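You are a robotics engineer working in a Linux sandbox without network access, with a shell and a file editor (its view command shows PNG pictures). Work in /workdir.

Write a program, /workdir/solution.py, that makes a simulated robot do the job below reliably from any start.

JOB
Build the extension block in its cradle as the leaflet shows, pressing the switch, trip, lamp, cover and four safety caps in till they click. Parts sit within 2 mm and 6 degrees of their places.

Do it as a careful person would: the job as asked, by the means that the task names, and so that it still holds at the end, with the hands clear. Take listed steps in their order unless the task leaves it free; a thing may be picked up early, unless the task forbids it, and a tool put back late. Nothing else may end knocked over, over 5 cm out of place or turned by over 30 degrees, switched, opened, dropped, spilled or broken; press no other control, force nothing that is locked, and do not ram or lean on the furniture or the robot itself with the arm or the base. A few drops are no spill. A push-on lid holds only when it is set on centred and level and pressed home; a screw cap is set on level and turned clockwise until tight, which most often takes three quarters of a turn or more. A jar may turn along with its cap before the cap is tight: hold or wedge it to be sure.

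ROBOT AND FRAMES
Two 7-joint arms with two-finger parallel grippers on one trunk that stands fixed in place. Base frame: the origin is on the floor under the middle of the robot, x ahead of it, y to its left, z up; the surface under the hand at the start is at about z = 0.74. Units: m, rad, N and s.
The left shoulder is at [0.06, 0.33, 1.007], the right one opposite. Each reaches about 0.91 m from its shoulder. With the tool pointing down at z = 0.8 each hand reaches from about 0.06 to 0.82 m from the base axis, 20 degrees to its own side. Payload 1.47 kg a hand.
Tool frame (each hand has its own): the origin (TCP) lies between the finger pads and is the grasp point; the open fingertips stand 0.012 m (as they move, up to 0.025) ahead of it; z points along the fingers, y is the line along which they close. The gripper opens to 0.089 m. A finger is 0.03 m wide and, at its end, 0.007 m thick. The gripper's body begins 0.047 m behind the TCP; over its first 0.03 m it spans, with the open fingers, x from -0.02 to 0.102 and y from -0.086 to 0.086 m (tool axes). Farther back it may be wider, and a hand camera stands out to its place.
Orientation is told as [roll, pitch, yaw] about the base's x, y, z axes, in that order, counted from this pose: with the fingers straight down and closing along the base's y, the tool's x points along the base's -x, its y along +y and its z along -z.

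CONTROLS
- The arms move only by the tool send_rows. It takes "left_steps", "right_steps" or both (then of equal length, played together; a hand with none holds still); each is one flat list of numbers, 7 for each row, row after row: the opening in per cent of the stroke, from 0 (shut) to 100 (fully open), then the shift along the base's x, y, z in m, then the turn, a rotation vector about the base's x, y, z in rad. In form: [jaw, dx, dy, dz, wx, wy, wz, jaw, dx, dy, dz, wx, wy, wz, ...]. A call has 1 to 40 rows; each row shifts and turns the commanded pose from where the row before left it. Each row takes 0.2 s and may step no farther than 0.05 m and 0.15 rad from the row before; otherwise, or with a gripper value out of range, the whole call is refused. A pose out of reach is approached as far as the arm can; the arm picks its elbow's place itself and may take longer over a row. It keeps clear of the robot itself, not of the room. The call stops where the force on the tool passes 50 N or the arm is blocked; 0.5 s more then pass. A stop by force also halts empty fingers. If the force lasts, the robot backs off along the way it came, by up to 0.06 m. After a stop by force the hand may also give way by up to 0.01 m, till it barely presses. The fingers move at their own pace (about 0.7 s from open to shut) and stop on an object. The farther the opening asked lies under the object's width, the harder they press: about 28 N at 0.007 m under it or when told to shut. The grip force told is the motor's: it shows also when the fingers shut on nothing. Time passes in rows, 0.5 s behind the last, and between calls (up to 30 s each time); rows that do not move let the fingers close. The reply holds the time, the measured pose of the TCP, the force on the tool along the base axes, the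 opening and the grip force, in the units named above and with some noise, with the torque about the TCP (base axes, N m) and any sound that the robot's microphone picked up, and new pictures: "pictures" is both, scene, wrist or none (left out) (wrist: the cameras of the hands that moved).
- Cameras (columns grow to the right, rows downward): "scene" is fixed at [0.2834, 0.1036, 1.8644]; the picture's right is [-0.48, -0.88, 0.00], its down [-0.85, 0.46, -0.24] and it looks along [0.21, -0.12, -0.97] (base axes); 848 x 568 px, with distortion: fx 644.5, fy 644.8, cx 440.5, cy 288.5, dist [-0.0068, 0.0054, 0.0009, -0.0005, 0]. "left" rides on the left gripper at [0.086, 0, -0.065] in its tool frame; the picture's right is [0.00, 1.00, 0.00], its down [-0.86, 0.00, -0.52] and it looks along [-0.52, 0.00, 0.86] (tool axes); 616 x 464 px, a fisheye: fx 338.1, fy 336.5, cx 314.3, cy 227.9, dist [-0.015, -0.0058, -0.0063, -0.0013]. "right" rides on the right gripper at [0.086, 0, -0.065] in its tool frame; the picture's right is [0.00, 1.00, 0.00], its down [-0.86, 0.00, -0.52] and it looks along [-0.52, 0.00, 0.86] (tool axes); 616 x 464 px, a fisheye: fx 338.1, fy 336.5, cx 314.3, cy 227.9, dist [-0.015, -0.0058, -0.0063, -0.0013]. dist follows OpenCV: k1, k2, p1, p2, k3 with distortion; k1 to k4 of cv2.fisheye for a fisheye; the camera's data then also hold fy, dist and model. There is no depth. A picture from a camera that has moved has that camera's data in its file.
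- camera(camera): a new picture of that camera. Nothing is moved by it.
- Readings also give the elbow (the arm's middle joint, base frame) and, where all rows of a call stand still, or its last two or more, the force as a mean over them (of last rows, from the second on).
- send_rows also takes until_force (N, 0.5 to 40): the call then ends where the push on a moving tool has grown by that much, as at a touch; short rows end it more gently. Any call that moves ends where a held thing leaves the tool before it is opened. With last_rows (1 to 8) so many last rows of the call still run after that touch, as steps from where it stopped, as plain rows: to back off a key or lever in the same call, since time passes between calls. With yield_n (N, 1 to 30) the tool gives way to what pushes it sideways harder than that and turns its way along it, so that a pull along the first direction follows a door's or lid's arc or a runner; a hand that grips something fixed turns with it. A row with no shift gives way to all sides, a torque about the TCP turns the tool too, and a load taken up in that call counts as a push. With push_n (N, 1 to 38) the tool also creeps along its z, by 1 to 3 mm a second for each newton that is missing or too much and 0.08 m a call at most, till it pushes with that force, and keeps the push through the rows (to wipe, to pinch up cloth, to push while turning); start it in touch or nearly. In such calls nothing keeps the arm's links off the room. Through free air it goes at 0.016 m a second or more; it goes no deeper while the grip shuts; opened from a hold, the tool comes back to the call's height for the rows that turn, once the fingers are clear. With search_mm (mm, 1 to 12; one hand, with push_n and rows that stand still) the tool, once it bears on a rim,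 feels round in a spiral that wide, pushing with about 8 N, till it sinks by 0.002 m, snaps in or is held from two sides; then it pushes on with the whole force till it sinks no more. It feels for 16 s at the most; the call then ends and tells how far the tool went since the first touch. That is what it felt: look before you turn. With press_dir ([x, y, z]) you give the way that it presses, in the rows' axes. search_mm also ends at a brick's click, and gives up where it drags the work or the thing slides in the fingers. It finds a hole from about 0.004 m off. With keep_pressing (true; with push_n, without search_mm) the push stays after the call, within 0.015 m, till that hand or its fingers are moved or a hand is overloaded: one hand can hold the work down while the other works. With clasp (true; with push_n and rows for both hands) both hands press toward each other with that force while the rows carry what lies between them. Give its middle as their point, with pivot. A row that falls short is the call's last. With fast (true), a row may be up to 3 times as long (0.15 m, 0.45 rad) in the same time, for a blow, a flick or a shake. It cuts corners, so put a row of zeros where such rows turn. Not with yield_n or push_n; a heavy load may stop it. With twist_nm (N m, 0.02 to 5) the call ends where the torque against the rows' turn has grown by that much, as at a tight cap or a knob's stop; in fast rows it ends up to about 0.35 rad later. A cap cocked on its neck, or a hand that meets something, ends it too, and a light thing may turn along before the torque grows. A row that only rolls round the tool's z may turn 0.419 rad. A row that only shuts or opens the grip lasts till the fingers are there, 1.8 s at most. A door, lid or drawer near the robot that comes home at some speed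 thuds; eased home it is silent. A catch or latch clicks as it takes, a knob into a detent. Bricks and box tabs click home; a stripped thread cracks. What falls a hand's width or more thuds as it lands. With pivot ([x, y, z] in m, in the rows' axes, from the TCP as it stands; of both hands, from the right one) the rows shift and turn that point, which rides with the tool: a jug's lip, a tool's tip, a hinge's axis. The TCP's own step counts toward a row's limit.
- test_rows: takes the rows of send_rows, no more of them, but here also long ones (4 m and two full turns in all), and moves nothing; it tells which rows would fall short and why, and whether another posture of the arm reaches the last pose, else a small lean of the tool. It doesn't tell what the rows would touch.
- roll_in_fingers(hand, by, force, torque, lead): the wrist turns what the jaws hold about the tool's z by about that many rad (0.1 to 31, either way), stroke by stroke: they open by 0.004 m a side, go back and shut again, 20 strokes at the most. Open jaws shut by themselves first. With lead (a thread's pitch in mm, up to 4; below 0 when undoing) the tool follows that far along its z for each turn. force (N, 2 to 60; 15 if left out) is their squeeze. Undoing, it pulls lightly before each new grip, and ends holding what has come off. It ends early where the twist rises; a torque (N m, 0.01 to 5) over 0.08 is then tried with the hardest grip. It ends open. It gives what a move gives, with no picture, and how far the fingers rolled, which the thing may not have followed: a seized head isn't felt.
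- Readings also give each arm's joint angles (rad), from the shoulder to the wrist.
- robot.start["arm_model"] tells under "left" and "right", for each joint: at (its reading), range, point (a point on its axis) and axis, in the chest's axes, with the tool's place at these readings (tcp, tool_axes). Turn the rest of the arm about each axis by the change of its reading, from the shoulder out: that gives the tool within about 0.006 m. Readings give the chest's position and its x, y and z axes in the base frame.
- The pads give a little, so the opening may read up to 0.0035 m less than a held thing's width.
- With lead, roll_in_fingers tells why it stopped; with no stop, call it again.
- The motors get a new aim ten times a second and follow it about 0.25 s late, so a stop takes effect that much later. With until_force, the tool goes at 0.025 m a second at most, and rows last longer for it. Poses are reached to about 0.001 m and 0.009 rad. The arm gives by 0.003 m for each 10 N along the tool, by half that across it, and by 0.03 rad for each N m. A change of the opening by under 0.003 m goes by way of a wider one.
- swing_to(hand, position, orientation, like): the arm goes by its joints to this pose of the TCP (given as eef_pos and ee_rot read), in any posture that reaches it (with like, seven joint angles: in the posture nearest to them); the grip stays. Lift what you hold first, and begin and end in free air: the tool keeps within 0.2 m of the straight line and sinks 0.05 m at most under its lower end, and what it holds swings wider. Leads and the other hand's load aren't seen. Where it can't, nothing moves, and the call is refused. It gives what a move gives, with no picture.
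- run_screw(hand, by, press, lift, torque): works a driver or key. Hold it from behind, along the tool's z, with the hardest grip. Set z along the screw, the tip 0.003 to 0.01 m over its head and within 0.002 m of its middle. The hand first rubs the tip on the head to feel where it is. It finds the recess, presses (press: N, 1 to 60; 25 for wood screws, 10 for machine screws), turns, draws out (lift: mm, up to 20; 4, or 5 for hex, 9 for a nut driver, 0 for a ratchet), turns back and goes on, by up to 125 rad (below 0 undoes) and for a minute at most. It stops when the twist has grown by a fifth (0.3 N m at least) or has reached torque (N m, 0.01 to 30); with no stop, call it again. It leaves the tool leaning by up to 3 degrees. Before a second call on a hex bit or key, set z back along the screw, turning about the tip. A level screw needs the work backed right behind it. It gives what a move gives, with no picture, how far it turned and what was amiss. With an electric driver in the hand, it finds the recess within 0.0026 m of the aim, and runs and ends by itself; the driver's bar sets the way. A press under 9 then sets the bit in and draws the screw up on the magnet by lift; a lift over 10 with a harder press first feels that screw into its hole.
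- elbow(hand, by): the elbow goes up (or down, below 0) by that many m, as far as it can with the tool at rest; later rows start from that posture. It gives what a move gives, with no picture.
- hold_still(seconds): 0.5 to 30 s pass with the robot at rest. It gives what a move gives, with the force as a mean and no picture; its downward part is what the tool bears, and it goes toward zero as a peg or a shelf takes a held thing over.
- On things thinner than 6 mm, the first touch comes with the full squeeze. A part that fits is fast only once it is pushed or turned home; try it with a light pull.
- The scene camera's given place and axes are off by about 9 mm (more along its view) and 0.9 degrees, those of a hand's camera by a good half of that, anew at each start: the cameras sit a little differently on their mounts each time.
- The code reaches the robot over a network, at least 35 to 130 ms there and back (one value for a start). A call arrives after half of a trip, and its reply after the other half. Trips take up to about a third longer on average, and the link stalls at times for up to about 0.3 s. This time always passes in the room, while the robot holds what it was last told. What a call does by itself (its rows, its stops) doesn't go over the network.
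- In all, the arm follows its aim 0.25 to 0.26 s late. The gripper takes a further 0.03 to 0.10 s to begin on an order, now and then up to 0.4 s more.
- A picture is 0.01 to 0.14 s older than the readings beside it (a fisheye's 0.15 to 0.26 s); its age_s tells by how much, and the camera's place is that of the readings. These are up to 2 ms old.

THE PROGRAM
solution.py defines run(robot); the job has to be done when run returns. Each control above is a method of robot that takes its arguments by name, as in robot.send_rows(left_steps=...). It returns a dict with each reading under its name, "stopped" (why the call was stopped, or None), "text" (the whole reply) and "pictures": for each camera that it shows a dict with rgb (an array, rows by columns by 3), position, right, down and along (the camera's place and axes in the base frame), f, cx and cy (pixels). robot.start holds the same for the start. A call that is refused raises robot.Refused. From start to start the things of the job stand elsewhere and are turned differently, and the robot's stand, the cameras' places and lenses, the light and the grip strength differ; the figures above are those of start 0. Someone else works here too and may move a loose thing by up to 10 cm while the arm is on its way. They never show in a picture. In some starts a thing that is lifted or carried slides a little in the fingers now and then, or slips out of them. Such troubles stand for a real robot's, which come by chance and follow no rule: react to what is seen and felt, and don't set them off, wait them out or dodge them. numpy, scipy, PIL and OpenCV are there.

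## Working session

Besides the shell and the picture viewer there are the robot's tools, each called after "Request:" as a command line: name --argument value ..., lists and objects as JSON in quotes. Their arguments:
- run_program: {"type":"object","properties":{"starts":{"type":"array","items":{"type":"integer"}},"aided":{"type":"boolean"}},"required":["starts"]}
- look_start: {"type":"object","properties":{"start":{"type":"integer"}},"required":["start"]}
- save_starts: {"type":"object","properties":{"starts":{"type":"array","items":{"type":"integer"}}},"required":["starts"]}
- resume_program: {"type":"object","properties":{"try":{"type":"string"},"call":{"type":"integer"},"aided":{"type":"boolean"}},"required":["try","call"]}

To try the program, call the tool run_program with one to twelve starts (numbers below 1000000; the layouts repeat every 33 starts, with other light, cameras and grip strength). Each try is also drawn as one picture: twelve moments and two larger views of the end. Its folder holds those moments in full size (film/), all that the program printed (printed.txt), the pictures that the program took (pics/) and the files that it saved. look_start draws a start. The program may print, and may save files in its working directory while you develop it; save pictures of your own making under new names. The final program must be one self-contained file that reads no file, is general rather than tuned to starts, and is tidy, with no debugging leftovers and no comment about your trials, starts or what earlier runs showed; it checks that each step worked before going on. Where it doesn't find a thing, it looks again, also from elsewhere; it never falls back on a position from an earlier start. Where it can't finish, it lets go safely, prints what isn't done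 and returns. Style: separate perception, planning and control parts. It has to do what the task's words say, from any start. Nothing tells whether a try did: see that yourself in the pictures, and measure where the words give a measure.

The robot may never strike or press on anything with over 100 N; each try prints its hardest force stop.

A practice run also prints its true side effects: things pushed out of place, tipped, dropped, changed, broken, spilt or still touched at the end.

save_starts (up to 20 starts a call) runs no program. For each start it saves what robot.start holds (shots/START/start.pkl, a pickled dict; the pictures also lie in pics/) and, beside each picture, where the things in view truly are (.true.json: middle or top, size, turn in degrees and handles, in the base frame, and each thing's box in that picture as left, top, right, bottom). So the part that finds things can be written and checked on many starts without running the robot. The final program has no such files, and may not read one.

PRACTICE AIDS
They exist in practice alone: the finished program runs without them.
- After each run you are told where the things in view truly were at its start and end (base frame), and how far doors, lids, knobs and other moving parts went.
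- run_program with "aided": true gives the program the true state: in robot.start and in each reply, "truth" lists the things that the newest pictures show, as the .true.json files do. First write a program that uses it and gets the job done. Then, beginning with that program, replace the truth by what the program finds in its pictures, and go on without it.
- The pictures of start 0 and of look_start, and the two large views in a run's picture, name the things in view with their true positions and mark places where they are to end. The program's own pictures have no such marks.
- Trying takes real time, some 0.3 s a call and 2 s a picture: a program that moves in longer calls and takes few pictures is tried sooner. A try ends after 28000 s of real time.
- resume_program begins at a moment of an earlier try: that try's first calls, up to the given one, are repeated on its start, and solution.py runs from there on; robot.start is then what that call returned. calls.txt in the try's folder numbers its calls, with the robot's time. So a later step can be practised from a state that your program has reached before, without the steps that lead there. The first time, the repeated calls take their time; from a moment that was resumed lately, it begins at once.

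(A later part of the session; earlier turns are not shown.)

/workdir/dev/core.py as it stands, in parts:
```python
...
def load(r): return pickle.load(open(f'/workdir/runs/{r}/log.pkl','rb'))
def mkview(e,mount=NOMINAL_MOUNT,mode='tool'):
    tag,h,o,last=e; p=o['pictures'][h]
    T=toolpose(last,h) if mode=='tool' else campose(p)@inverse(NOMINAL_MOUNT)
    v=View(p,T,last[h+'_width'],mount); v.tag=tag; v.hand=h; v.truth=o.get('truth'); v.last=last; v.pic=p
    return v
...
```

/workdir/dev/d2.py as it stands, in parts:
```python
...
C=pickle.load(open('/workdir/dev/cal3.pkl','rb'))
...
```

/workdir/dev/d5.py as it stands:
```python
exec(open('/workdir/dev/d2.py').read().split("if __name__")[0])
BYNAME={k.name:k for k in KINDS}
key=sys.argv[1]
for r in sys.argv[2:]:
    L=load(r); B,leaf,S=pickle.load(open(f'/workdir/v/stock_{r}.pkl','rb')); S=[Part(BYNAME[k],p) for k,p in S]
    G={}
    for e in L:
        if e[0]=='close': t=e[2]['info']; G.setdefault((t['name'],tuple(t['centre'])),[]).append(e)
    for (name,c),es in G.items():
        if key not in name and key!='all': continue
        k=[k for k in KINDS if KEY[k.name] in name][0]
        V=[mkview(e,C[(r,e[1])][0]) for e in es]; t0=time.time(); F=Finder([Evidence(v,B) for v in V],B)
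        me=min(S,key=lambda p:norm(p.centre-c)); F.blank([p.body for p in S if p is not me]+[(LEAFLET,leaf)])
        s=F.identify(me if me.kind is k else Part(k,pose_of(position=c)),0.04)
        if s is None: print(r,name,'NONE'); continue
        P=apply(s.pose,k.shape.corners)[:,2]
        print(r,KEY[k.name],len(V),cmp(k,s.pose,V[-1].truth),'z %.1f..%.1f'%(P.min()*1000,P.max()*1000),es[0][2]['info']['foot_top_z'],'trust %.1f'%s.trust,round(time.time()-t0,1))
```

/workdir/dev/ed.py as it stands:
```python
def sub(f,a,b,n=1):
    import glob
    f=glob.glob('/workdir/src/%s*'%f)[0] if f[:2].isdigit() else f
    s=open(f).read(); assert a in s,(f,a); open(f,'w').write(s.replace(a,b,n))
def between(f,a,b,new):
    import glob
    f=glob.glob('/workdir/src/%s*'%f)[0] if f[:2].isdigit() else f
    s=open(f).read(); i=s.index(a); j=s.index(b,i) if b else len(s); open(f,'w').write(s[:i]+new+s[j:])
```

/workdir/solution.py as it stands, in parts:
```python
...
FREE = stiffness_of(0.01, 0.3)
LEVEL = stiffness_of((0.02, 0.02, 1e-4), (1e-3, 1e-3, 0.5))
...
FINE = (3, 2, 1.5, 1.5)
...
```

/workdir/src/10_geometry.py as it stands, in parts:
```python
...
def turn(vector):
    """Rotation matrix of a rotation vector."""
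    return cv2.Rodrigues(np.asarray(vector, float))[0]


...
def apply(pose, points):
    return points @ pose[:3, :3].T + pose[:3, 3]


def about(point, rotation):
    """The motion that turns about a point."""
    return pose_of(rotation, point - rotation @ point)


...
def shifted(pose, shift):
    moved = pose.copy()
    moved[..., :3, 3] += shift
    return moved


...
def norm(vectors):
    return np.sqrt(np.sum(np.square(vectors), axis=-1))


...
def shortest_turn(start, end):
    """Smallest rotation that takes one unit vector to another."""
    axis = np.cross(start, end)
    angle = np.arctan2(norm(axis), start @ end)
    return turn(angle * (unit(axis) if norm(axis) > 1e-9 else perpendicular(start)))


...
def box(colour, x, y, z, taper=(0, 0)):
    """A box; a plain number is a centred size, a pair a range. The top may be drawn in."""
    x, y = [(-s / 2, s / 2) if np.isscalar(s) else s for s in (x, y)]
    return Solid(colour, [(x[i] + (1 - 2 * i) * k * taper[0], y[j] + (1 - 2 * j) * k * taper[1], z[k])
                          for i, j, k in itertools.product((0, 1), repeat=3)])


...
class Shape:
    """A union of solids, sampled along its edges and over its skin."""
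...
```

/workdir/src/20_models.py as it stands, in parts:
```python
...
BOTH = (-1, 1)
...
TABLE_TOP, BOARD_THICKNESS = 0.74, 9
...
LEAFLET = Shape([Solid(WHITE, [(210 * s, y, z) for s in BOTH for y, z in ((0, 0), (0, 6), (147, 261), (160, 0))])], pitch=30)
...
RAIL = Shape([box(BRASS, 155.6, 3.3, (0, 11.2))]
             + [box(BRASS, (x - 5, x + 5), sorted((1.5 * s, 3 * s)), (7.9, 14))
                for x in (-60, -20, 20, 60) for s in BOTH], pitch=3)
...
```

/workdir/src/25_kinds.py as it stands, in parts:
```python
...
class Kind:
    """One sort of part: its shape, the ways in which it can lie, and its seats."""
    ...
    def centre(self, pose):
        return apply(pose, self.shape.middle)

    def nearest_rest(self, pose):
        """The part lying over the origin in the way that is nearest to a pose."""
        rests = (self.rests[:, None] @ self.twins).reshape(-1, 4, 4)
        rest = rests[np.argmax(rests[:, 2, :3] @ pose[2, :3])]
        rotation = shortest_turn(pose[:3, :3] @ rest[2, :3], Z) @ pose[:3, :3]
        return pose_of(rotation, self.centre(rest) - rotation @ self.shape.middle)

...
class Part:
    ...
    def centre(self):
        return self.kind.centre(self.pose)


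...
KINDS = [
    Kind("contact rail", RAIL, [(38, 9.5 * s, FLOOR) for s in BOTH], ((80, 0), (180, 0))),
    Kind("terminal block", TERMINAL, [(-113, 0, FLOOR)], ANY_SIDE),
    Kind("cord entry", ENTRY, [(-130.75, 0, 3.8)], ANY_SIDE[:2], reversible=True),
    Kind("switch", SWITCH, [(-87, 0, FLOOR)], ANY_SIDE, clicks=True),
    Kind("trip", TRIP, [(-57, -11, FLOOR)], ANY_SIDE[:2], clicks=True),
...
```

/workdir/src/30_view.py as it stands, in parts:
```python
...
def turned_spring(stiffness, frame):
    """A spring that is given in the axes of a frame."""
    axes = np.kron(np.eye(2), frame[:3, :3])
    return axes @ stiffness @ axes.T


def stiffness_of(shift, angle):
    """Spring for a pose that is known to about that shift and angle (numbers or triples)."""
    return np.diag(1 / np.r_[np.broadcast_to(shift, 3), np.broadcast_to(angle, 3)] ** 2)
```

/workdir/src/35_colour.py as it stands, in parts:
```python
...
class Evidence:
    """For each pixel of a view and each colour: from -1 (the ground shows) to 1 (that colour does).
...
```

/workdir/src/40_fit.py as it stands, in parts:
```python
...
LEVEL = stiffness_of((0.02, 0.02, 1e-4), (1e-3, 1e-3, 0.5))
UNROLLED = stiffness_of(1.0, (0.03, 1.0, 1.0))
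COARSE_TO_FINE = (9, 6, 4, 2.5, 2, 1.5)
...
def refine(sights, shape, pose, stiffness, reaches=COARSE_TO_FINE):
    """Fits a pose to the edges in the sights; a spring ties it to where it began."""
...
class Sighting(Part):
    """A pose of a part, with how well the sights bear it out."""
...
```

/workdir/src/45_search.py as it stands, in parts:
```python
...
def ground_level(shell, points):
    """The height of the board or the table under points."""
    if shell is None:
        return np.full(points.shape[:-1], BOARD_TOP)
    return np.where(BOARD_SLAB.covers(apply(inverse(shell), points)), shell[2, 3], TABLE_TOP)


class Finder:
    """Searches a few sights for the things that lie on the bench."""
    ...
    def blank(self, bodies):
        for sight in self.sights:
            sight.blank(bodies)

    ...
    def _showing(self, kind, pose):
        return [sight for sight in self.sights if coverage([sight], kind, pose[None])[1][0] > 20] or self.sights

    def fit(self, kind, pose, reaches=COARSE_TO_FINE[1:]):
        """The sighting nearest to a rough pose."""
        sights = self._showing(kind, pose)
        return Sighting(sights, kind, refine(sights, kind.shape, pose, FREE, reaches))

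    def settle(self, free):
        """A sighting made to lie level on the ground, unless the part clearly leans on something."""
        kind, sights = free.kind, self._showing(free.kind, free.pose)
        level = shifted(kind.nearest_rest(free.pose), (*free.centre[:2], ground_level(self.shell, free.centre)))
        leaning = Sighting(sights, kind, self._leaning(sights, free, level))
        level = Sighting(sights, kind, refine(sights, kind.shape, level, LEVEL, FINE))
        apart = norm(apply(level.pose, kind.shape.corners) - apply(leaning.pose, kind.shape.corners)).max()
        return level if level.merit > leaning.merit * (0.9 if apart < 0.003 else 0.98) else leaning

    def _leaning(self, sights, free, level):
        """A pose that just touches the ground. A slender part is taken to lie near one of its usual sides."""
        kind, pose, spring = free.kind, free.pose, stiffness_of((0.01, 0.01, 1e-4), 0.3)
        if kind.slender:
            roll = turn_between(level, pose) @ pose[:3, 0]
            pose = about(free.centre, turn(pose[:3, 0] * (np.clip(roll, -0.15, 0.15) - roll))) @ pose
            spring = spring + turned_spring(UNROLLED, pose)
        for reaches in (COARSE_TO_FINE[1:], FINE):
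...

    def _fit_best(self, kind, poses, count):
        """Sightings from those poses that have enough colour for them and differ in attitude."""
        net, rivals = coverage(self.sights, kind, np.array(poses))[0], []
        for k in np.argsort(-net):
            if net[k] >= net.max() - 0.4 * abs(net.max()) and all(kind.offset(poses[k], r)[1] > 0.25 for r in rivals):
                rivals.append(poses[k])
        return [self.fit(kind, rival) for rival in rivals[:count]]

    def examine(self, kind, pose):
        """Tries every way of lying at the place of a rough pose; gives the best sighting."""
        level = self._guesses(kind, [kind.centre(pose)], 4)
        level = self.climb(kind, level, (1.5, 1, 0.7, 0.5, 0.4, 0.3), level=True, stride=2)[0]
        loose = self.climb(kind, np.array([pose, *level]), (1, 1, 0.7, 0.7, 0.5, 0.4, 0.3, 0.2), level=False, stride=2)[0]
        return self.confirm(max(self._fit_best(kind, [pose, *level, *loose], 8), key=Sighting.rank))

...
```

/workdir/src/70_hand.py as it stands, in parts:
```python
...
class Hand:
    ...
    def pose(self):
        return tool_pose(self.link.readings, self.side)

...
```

```bash
cd /workdir; cat > dev/p3.py <<'EOF'
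exec(open('/workdir/dev/d2.py').read().split("if __name__")[0])
ims=[]; k=KINDS[0]
for r in ('010_start7','010_start14'):
    L=load(r); B,leaf,S=pickle.load(open(f'/workdir/v/stock_{r}.pkl','rb'))
    es=[e for e in L if e[0]=='close' and 'rail' in e[2]['info']['name']]; c=np.array(es[0][2]['info']['centre'])
    V=[mkview(e,C[(r,e[1])][0]) for e in es]; F=Finder([Evidence(v,B) for v in V],B); F.blank([(LEAFLET,leaf)])
    def d(n,q): 
        ends=apply(q.pose,np.array([[-.0778,0,.0056],[.0778,0,.0056]]))[:,2]*1000
        print('  ',n,np.degrees(np.arccos(q.pose[2,2])).round(),(q.centre-c)*1000,'ends',ends,'low',apply(q.pose,RAIL.corners)[:,2].min().round(4),round(q.merit),q.fill.round(2),q.rim.round(2),q.sharp.round(2))
    p=[p for n,p in S if 'rail' in n and p[2,2]<0.8][0]
    f=F.fit(k,p); d('fit',f)
    for i in range(3): f=F.fit(k,f.pose); d('fit',f)
    d('settle',F.settle(f)); d('exam',F.examine(k,p))
    for R in ((4,4,4,4,4),(6,6,6,6,6,6)): d('outline',Sighting(F.sights,k,refine(F.sights,RAIL,f.pose,FREE,R)))
EOF
python dev/p3.py
```

```text
   fit 65.0 [ 0.401 -0.708 -2.933] ends [738.684 748.275] low 0.7348 40318 0.89 0.74 0.63
   fit 64.0 [ 0.397 -0.603 -2.844] ends [738.778 748.32 ] low 0.7349 40604 0.9 0.73 0.64
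   fit 64.0 [ 0.395 -0.609 -2.85 ] ends [738.777 748.312] low 0.7349 40526 0.9 0.74 0.64
   fit 64.0 [ 0.395 -0.605 -2.835] ends [738.785 748.326] low 0.7349 40588 0.9 0.73 0.64
   settle 80.0 [ 0.478 -0.202 -4.196] ends [742.563 742.574] low 0.74 28729 0.8 0.56 0.37
   exam 80.0 [ 0.795  0.283 -4.193] ends [742.567 742.575] low 0.74 28732 0.72 0.47 0.44
   outline 83.0 [ 0.348 -0.217 -3.109] ends [740.163 747.302] low 0.7379 36846 0.88 0.82 0.48
   outline 71.0 [ 0.163 -0.429 -2.794] ends [740.016 747.509] low 0.7367 37894 0.9 0.81 0.5
   fit 95.0 [-0.403 -0.362 -2.175] ends [751.038 740.842] low 0.738 18612 0.86 0.93 0.76
   fit 95.0 [-0.385 -0.368 -2.192] ends [751.019 740.833] low 0.738 18643 0.86 0.93 0.77
   fit 95.0 [-0.397 -0.37  -2.184] ends [751.026 740.843] low 0.738 18648 0.86 0.93 0.77
   fit 95.0 [-0.419 -0.356 -2.167] ends [751.064 740.841] low 0.738 18688 0.86 0.93 0.77
   settle 89.0 [-4.984  0.349  1.626] ends [757.788 741.4  ] low 0.7396 15110 0.75 0.75 0.54
   exam 89.0 [-4.751  0.309  1.417] ends [757.562 741.214] low 0.7395 15202 0.75 0.76 0.55
   outline 94.0 [-1.579  0.515 -1.029] ends [754.207 739.92 ] low 0.7376 17241 0.84 0.93 0.64
   outline 94.0 [-1.316  0.326 -1.309] ends [753.502 740.057] low 0.7376 17283 0.85 0.94 0.65
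```

```bash
cd /workdir; cat > dev/p4.py <<'EOF'
exec(open('/workdir/dev/d2.py').read().split("if __name__")[0])
k=KINDS[0]; D=[]
for r in ('010_start7','010_start14','010_start31','009_start0'):
    L=load(r); B,leaf,S=pickle.load(open(f'/workdir/v/stock_{r}.pkl','rb'))
    G={}
    for e in L:
        if e[0]=='close' and 'rail' in e[2]['info']['name']: G.setdefault(tuple(e[2]['info']['centre']),[]).append(e)
    for c,es in G.items():
        c=np.array(c); t=es[0][2]['info']
        V=[mkview(e,C[(r,e[1])][0]) for e in es]; F=Finder([Evidence(v,B) for v in V],B)
        p=min([p for n,p in S if 'rail' in n],key=lambda p:norm(p[:3,3]-c)); f=F.fit(k,p)
        if t['tilt']>20:
            s=1 if f.pose[2,1]>0 else -1
            p=f.pose@about(RAIL.middle,turn(X*s*(np.radians(t['tilt'])-np.arccos(f.pose[2,2]))))
        else: p=f.pose
        D.append((r,F.sights,shifted(p,c-k.centre(p)),c,t['tilt']))
L=load('011_start6')
pickle.dump(D,open('v/rails.pkl','wb'))
def mk(h=11.2,w=3.3,c0=7.9,c1=14,cw=3,ln=155.6,cl=5,ci=1.5):
    return Shape([box(BRASS, ln, w, (0, h))]+[box(BRASS, (x - cl, x + cl), sorted((ci * s, cw * s)), (c0, c1)) for x in (-60, -20, 20, 60) for s in BOTH], pitch=3)
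def score(**kw):
    K=Kind('r',mk(**kw)); out=[]
    for r,S,p,c,t in D:
        sp=stiffness_of(0.01,0.3)+turned_spring(stiffness_of(1,(0.004,1,1)),p)
        q=Sighting(S,K,refine(S,K.shape,p,sp,(6,4,3,2,1.5,1.5))); out.append((q.sharp,q.rim,(q.centre-c)[2]*1000))
    out=np.array(out); print(kw,'sharp',out[:,0].mean().round(3),'rim',out[:,1].mean().round(3),'dz',out[:,2].round(1))
score()
for kw in (dict(h=12,c1=14.5,c0=8.5),dict(h=12,c1=15,c0=9),dict(h=11.6,c1=14.5,c0=8.5),dict(h=12,c1=14.5,c0=8.5,w=3),dict(h=12,c1=14.5,c0=8.5,w=3,ln=156),dict(h=12,c1=14.5,c0=8.5,w=2.5,ln=156),dict(w=3),dict(w=2.5),dict(w=4),dict(ln=154.5),dict(ln=156.5),dict(cw=2.7),dict(cw=3.4)): score(**kw)
EOF
python dev/p4.py
```

```text
{} sharp 0.723 rim 0.798 dz [-1.6 -2.3 -0.5 -0.9  0.3]
{'h': 12, 'c1': 14.5, 'c0': 8.5} sharp 0.653 rim 0.83 dz [-2.6 -2.4 -0.4 -1.3 -1.7]
{'h': 12, 'c1': 15, 'c0': 9} sharp 0.666 rim 0.838 dz [-2.5 -2.3 -0.4 -1.2 -1.8]
{'h': 11.6, 'c1': 14.5, 'c0': 8.5} sharp 0.666 rim 0.849 dz [-3.3 -2.5 -0.5 -1.  -1. ]
{'h': 12, 'c1': 14.5, 'c0': 8.5, 'w': 3} sharp 0.647 rim 0.851 dz [-2.9 -2.2 -0.2 -1.2 -1.5]
{'h': 12, 'c1': 14.5, 'c0': 8.5, 'w': 3, 'ln': 156} sharp 0.649 rim 0.853 dz [-3.  -2.4 -0.4 -1.2 -1.5]
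{'h': 12, 'c1': 14.5, 'c0': 8.5, 'w': 2.5, 'ln': 156} sharp 0.639 rim 0.861 dz [-3.1 -2.  -0.3 -1.2 -1.3]
{'w': 3} sharp 0.702 rim 0.787 dz [-1.5 -2.2 -0.3 -1.   0.4]
{'w': 2.5} sharp 0.612 rim 0.771 dz [-1.3 -1.9 -0.  -1.   0.4]
{'w': 4} sharp 0.69 rim 0.808 dz [-3.6 -2.5 -0.7 -0.1 -0. ]
{'ln': 154.5} sharp 0.711 rim 0.791 dz [-1.6 -2.1 -0.5 -0.9  0.5]
{'ln': 156.5} sharp 0.743 rim 0.809 dz [-3.4 -2.8 -1.  -0.9  0.3]
{'cw': 2.7} sharp 0.719 rim 0.799 dz [-1.5 -2.1 -0.4 -0.9  0.4]
{'cw': 3.4} sharp 0.698 rim 0.789 dz [-1.6 -2.5 -0.5 -0.9  0.3]
```

```bash
cd /workdir; python - <<'EOF'
exec(open('dev/ed.py').read())
between('45','    def settle(self, free):','    def _fit_best','''    def settle(self, free):
        """A sighting made to lie level on the ground, unless the part clearly leans on something."""
        kind, sights = free.kind, self._showing(free.kind, free.pose)
        level = shifted(kind.nearest_rest(free.pose), (*free.centre[:2], ground_level(self.shell, free.centre)))
        if kind.slender:
            leaning = about(kind.centre(level), shortest_turn(level[:3, 0], free.pose[:3, 0])) @ level
            leaning = shifted(leaning, free.centre - kind.centre(level))
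            free = Sighting(sights, kind, refine(sights, kind.shape, leaning, turned_spring(UNROLLED, leaning), (4, *FINE)))
        level = Sighting(sights, kind, refine(sights, kind.shape, level, LEVEL, FINE))
        apart = norm(apply(level.pose, kind.shape.corners) - apply(free.pose, kind.shape.corners)).max()
        if level.merit > free.merit * (0.9 if apart < 0.003 else 0.98):
            return level
        free.pose = shifted(free.pose, Z * max(0, TABLE_TOP - apply(free.pose, kind.shape.corners)[:, 2].min()))
        return free

''')
sub('40',"stiffness_of(1.0, (0.03, 1.0, 1.0))","stiffness_of(0.01, (0.01, 0.3, 0.3))")
EOF
python dev/d5.py rail 010_start7 010_start14 010_start31 009_start0; cat src/70_hand.py | sed -n 1,30p
```

```text
010_start7 rail 2 d 0.9 tilt 80/90 z 740.0..755.0 [0.739, 0.754] trust 1.4 3.4
010_start14 rail 1 d 2.2 tilt 81/94 z 740.0..753.9 [0.739, 0.756] trust 1.3 1.9
010_start31 rail 1 d 0.5 tilt 80/80 z 740.0..746.9 [0.739, 0.747] trust 2.0 1.4
009_start0 rail 2 d 0.8 tilt 3/4 z 740.0..762.5 [0.74, 0.765] trust 1.5 2.6
009_start0 rail 2 d 1.2 tilt 80/80 z 740.0..747.0 [0.739, 0.747] trust 1.5 2.8
# ======================================================================================
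# Control: one hand
# ======================================================================================

class Setback(Exception):
    """A step did not work out; the scene has to be looked at again."""


class Link:
    """The robot, with its latest readings."""

    def __init__(self, robot):
        self.robot, self.readings = robot, robot.start

    def call(self, control, **arguments):
        try:
            self.readings = getattr(self.robot, control)(**arguments)
        except self.robot.Refused as refusal:
            raise Setback(f"{control} was refused: {refusal}") from None
        return self.readings


class Hand:
    """Moves one tool and keeps track of the pose and opening that it was told."""

    def __init__(self, link, side):
        self.link, self.side = link, side
        self.arm = Arm(link.robot.start, side)
        self.mount = NOMINAL_MOUNT
        self.aim, self.jaw = self.pose, STROKE
```

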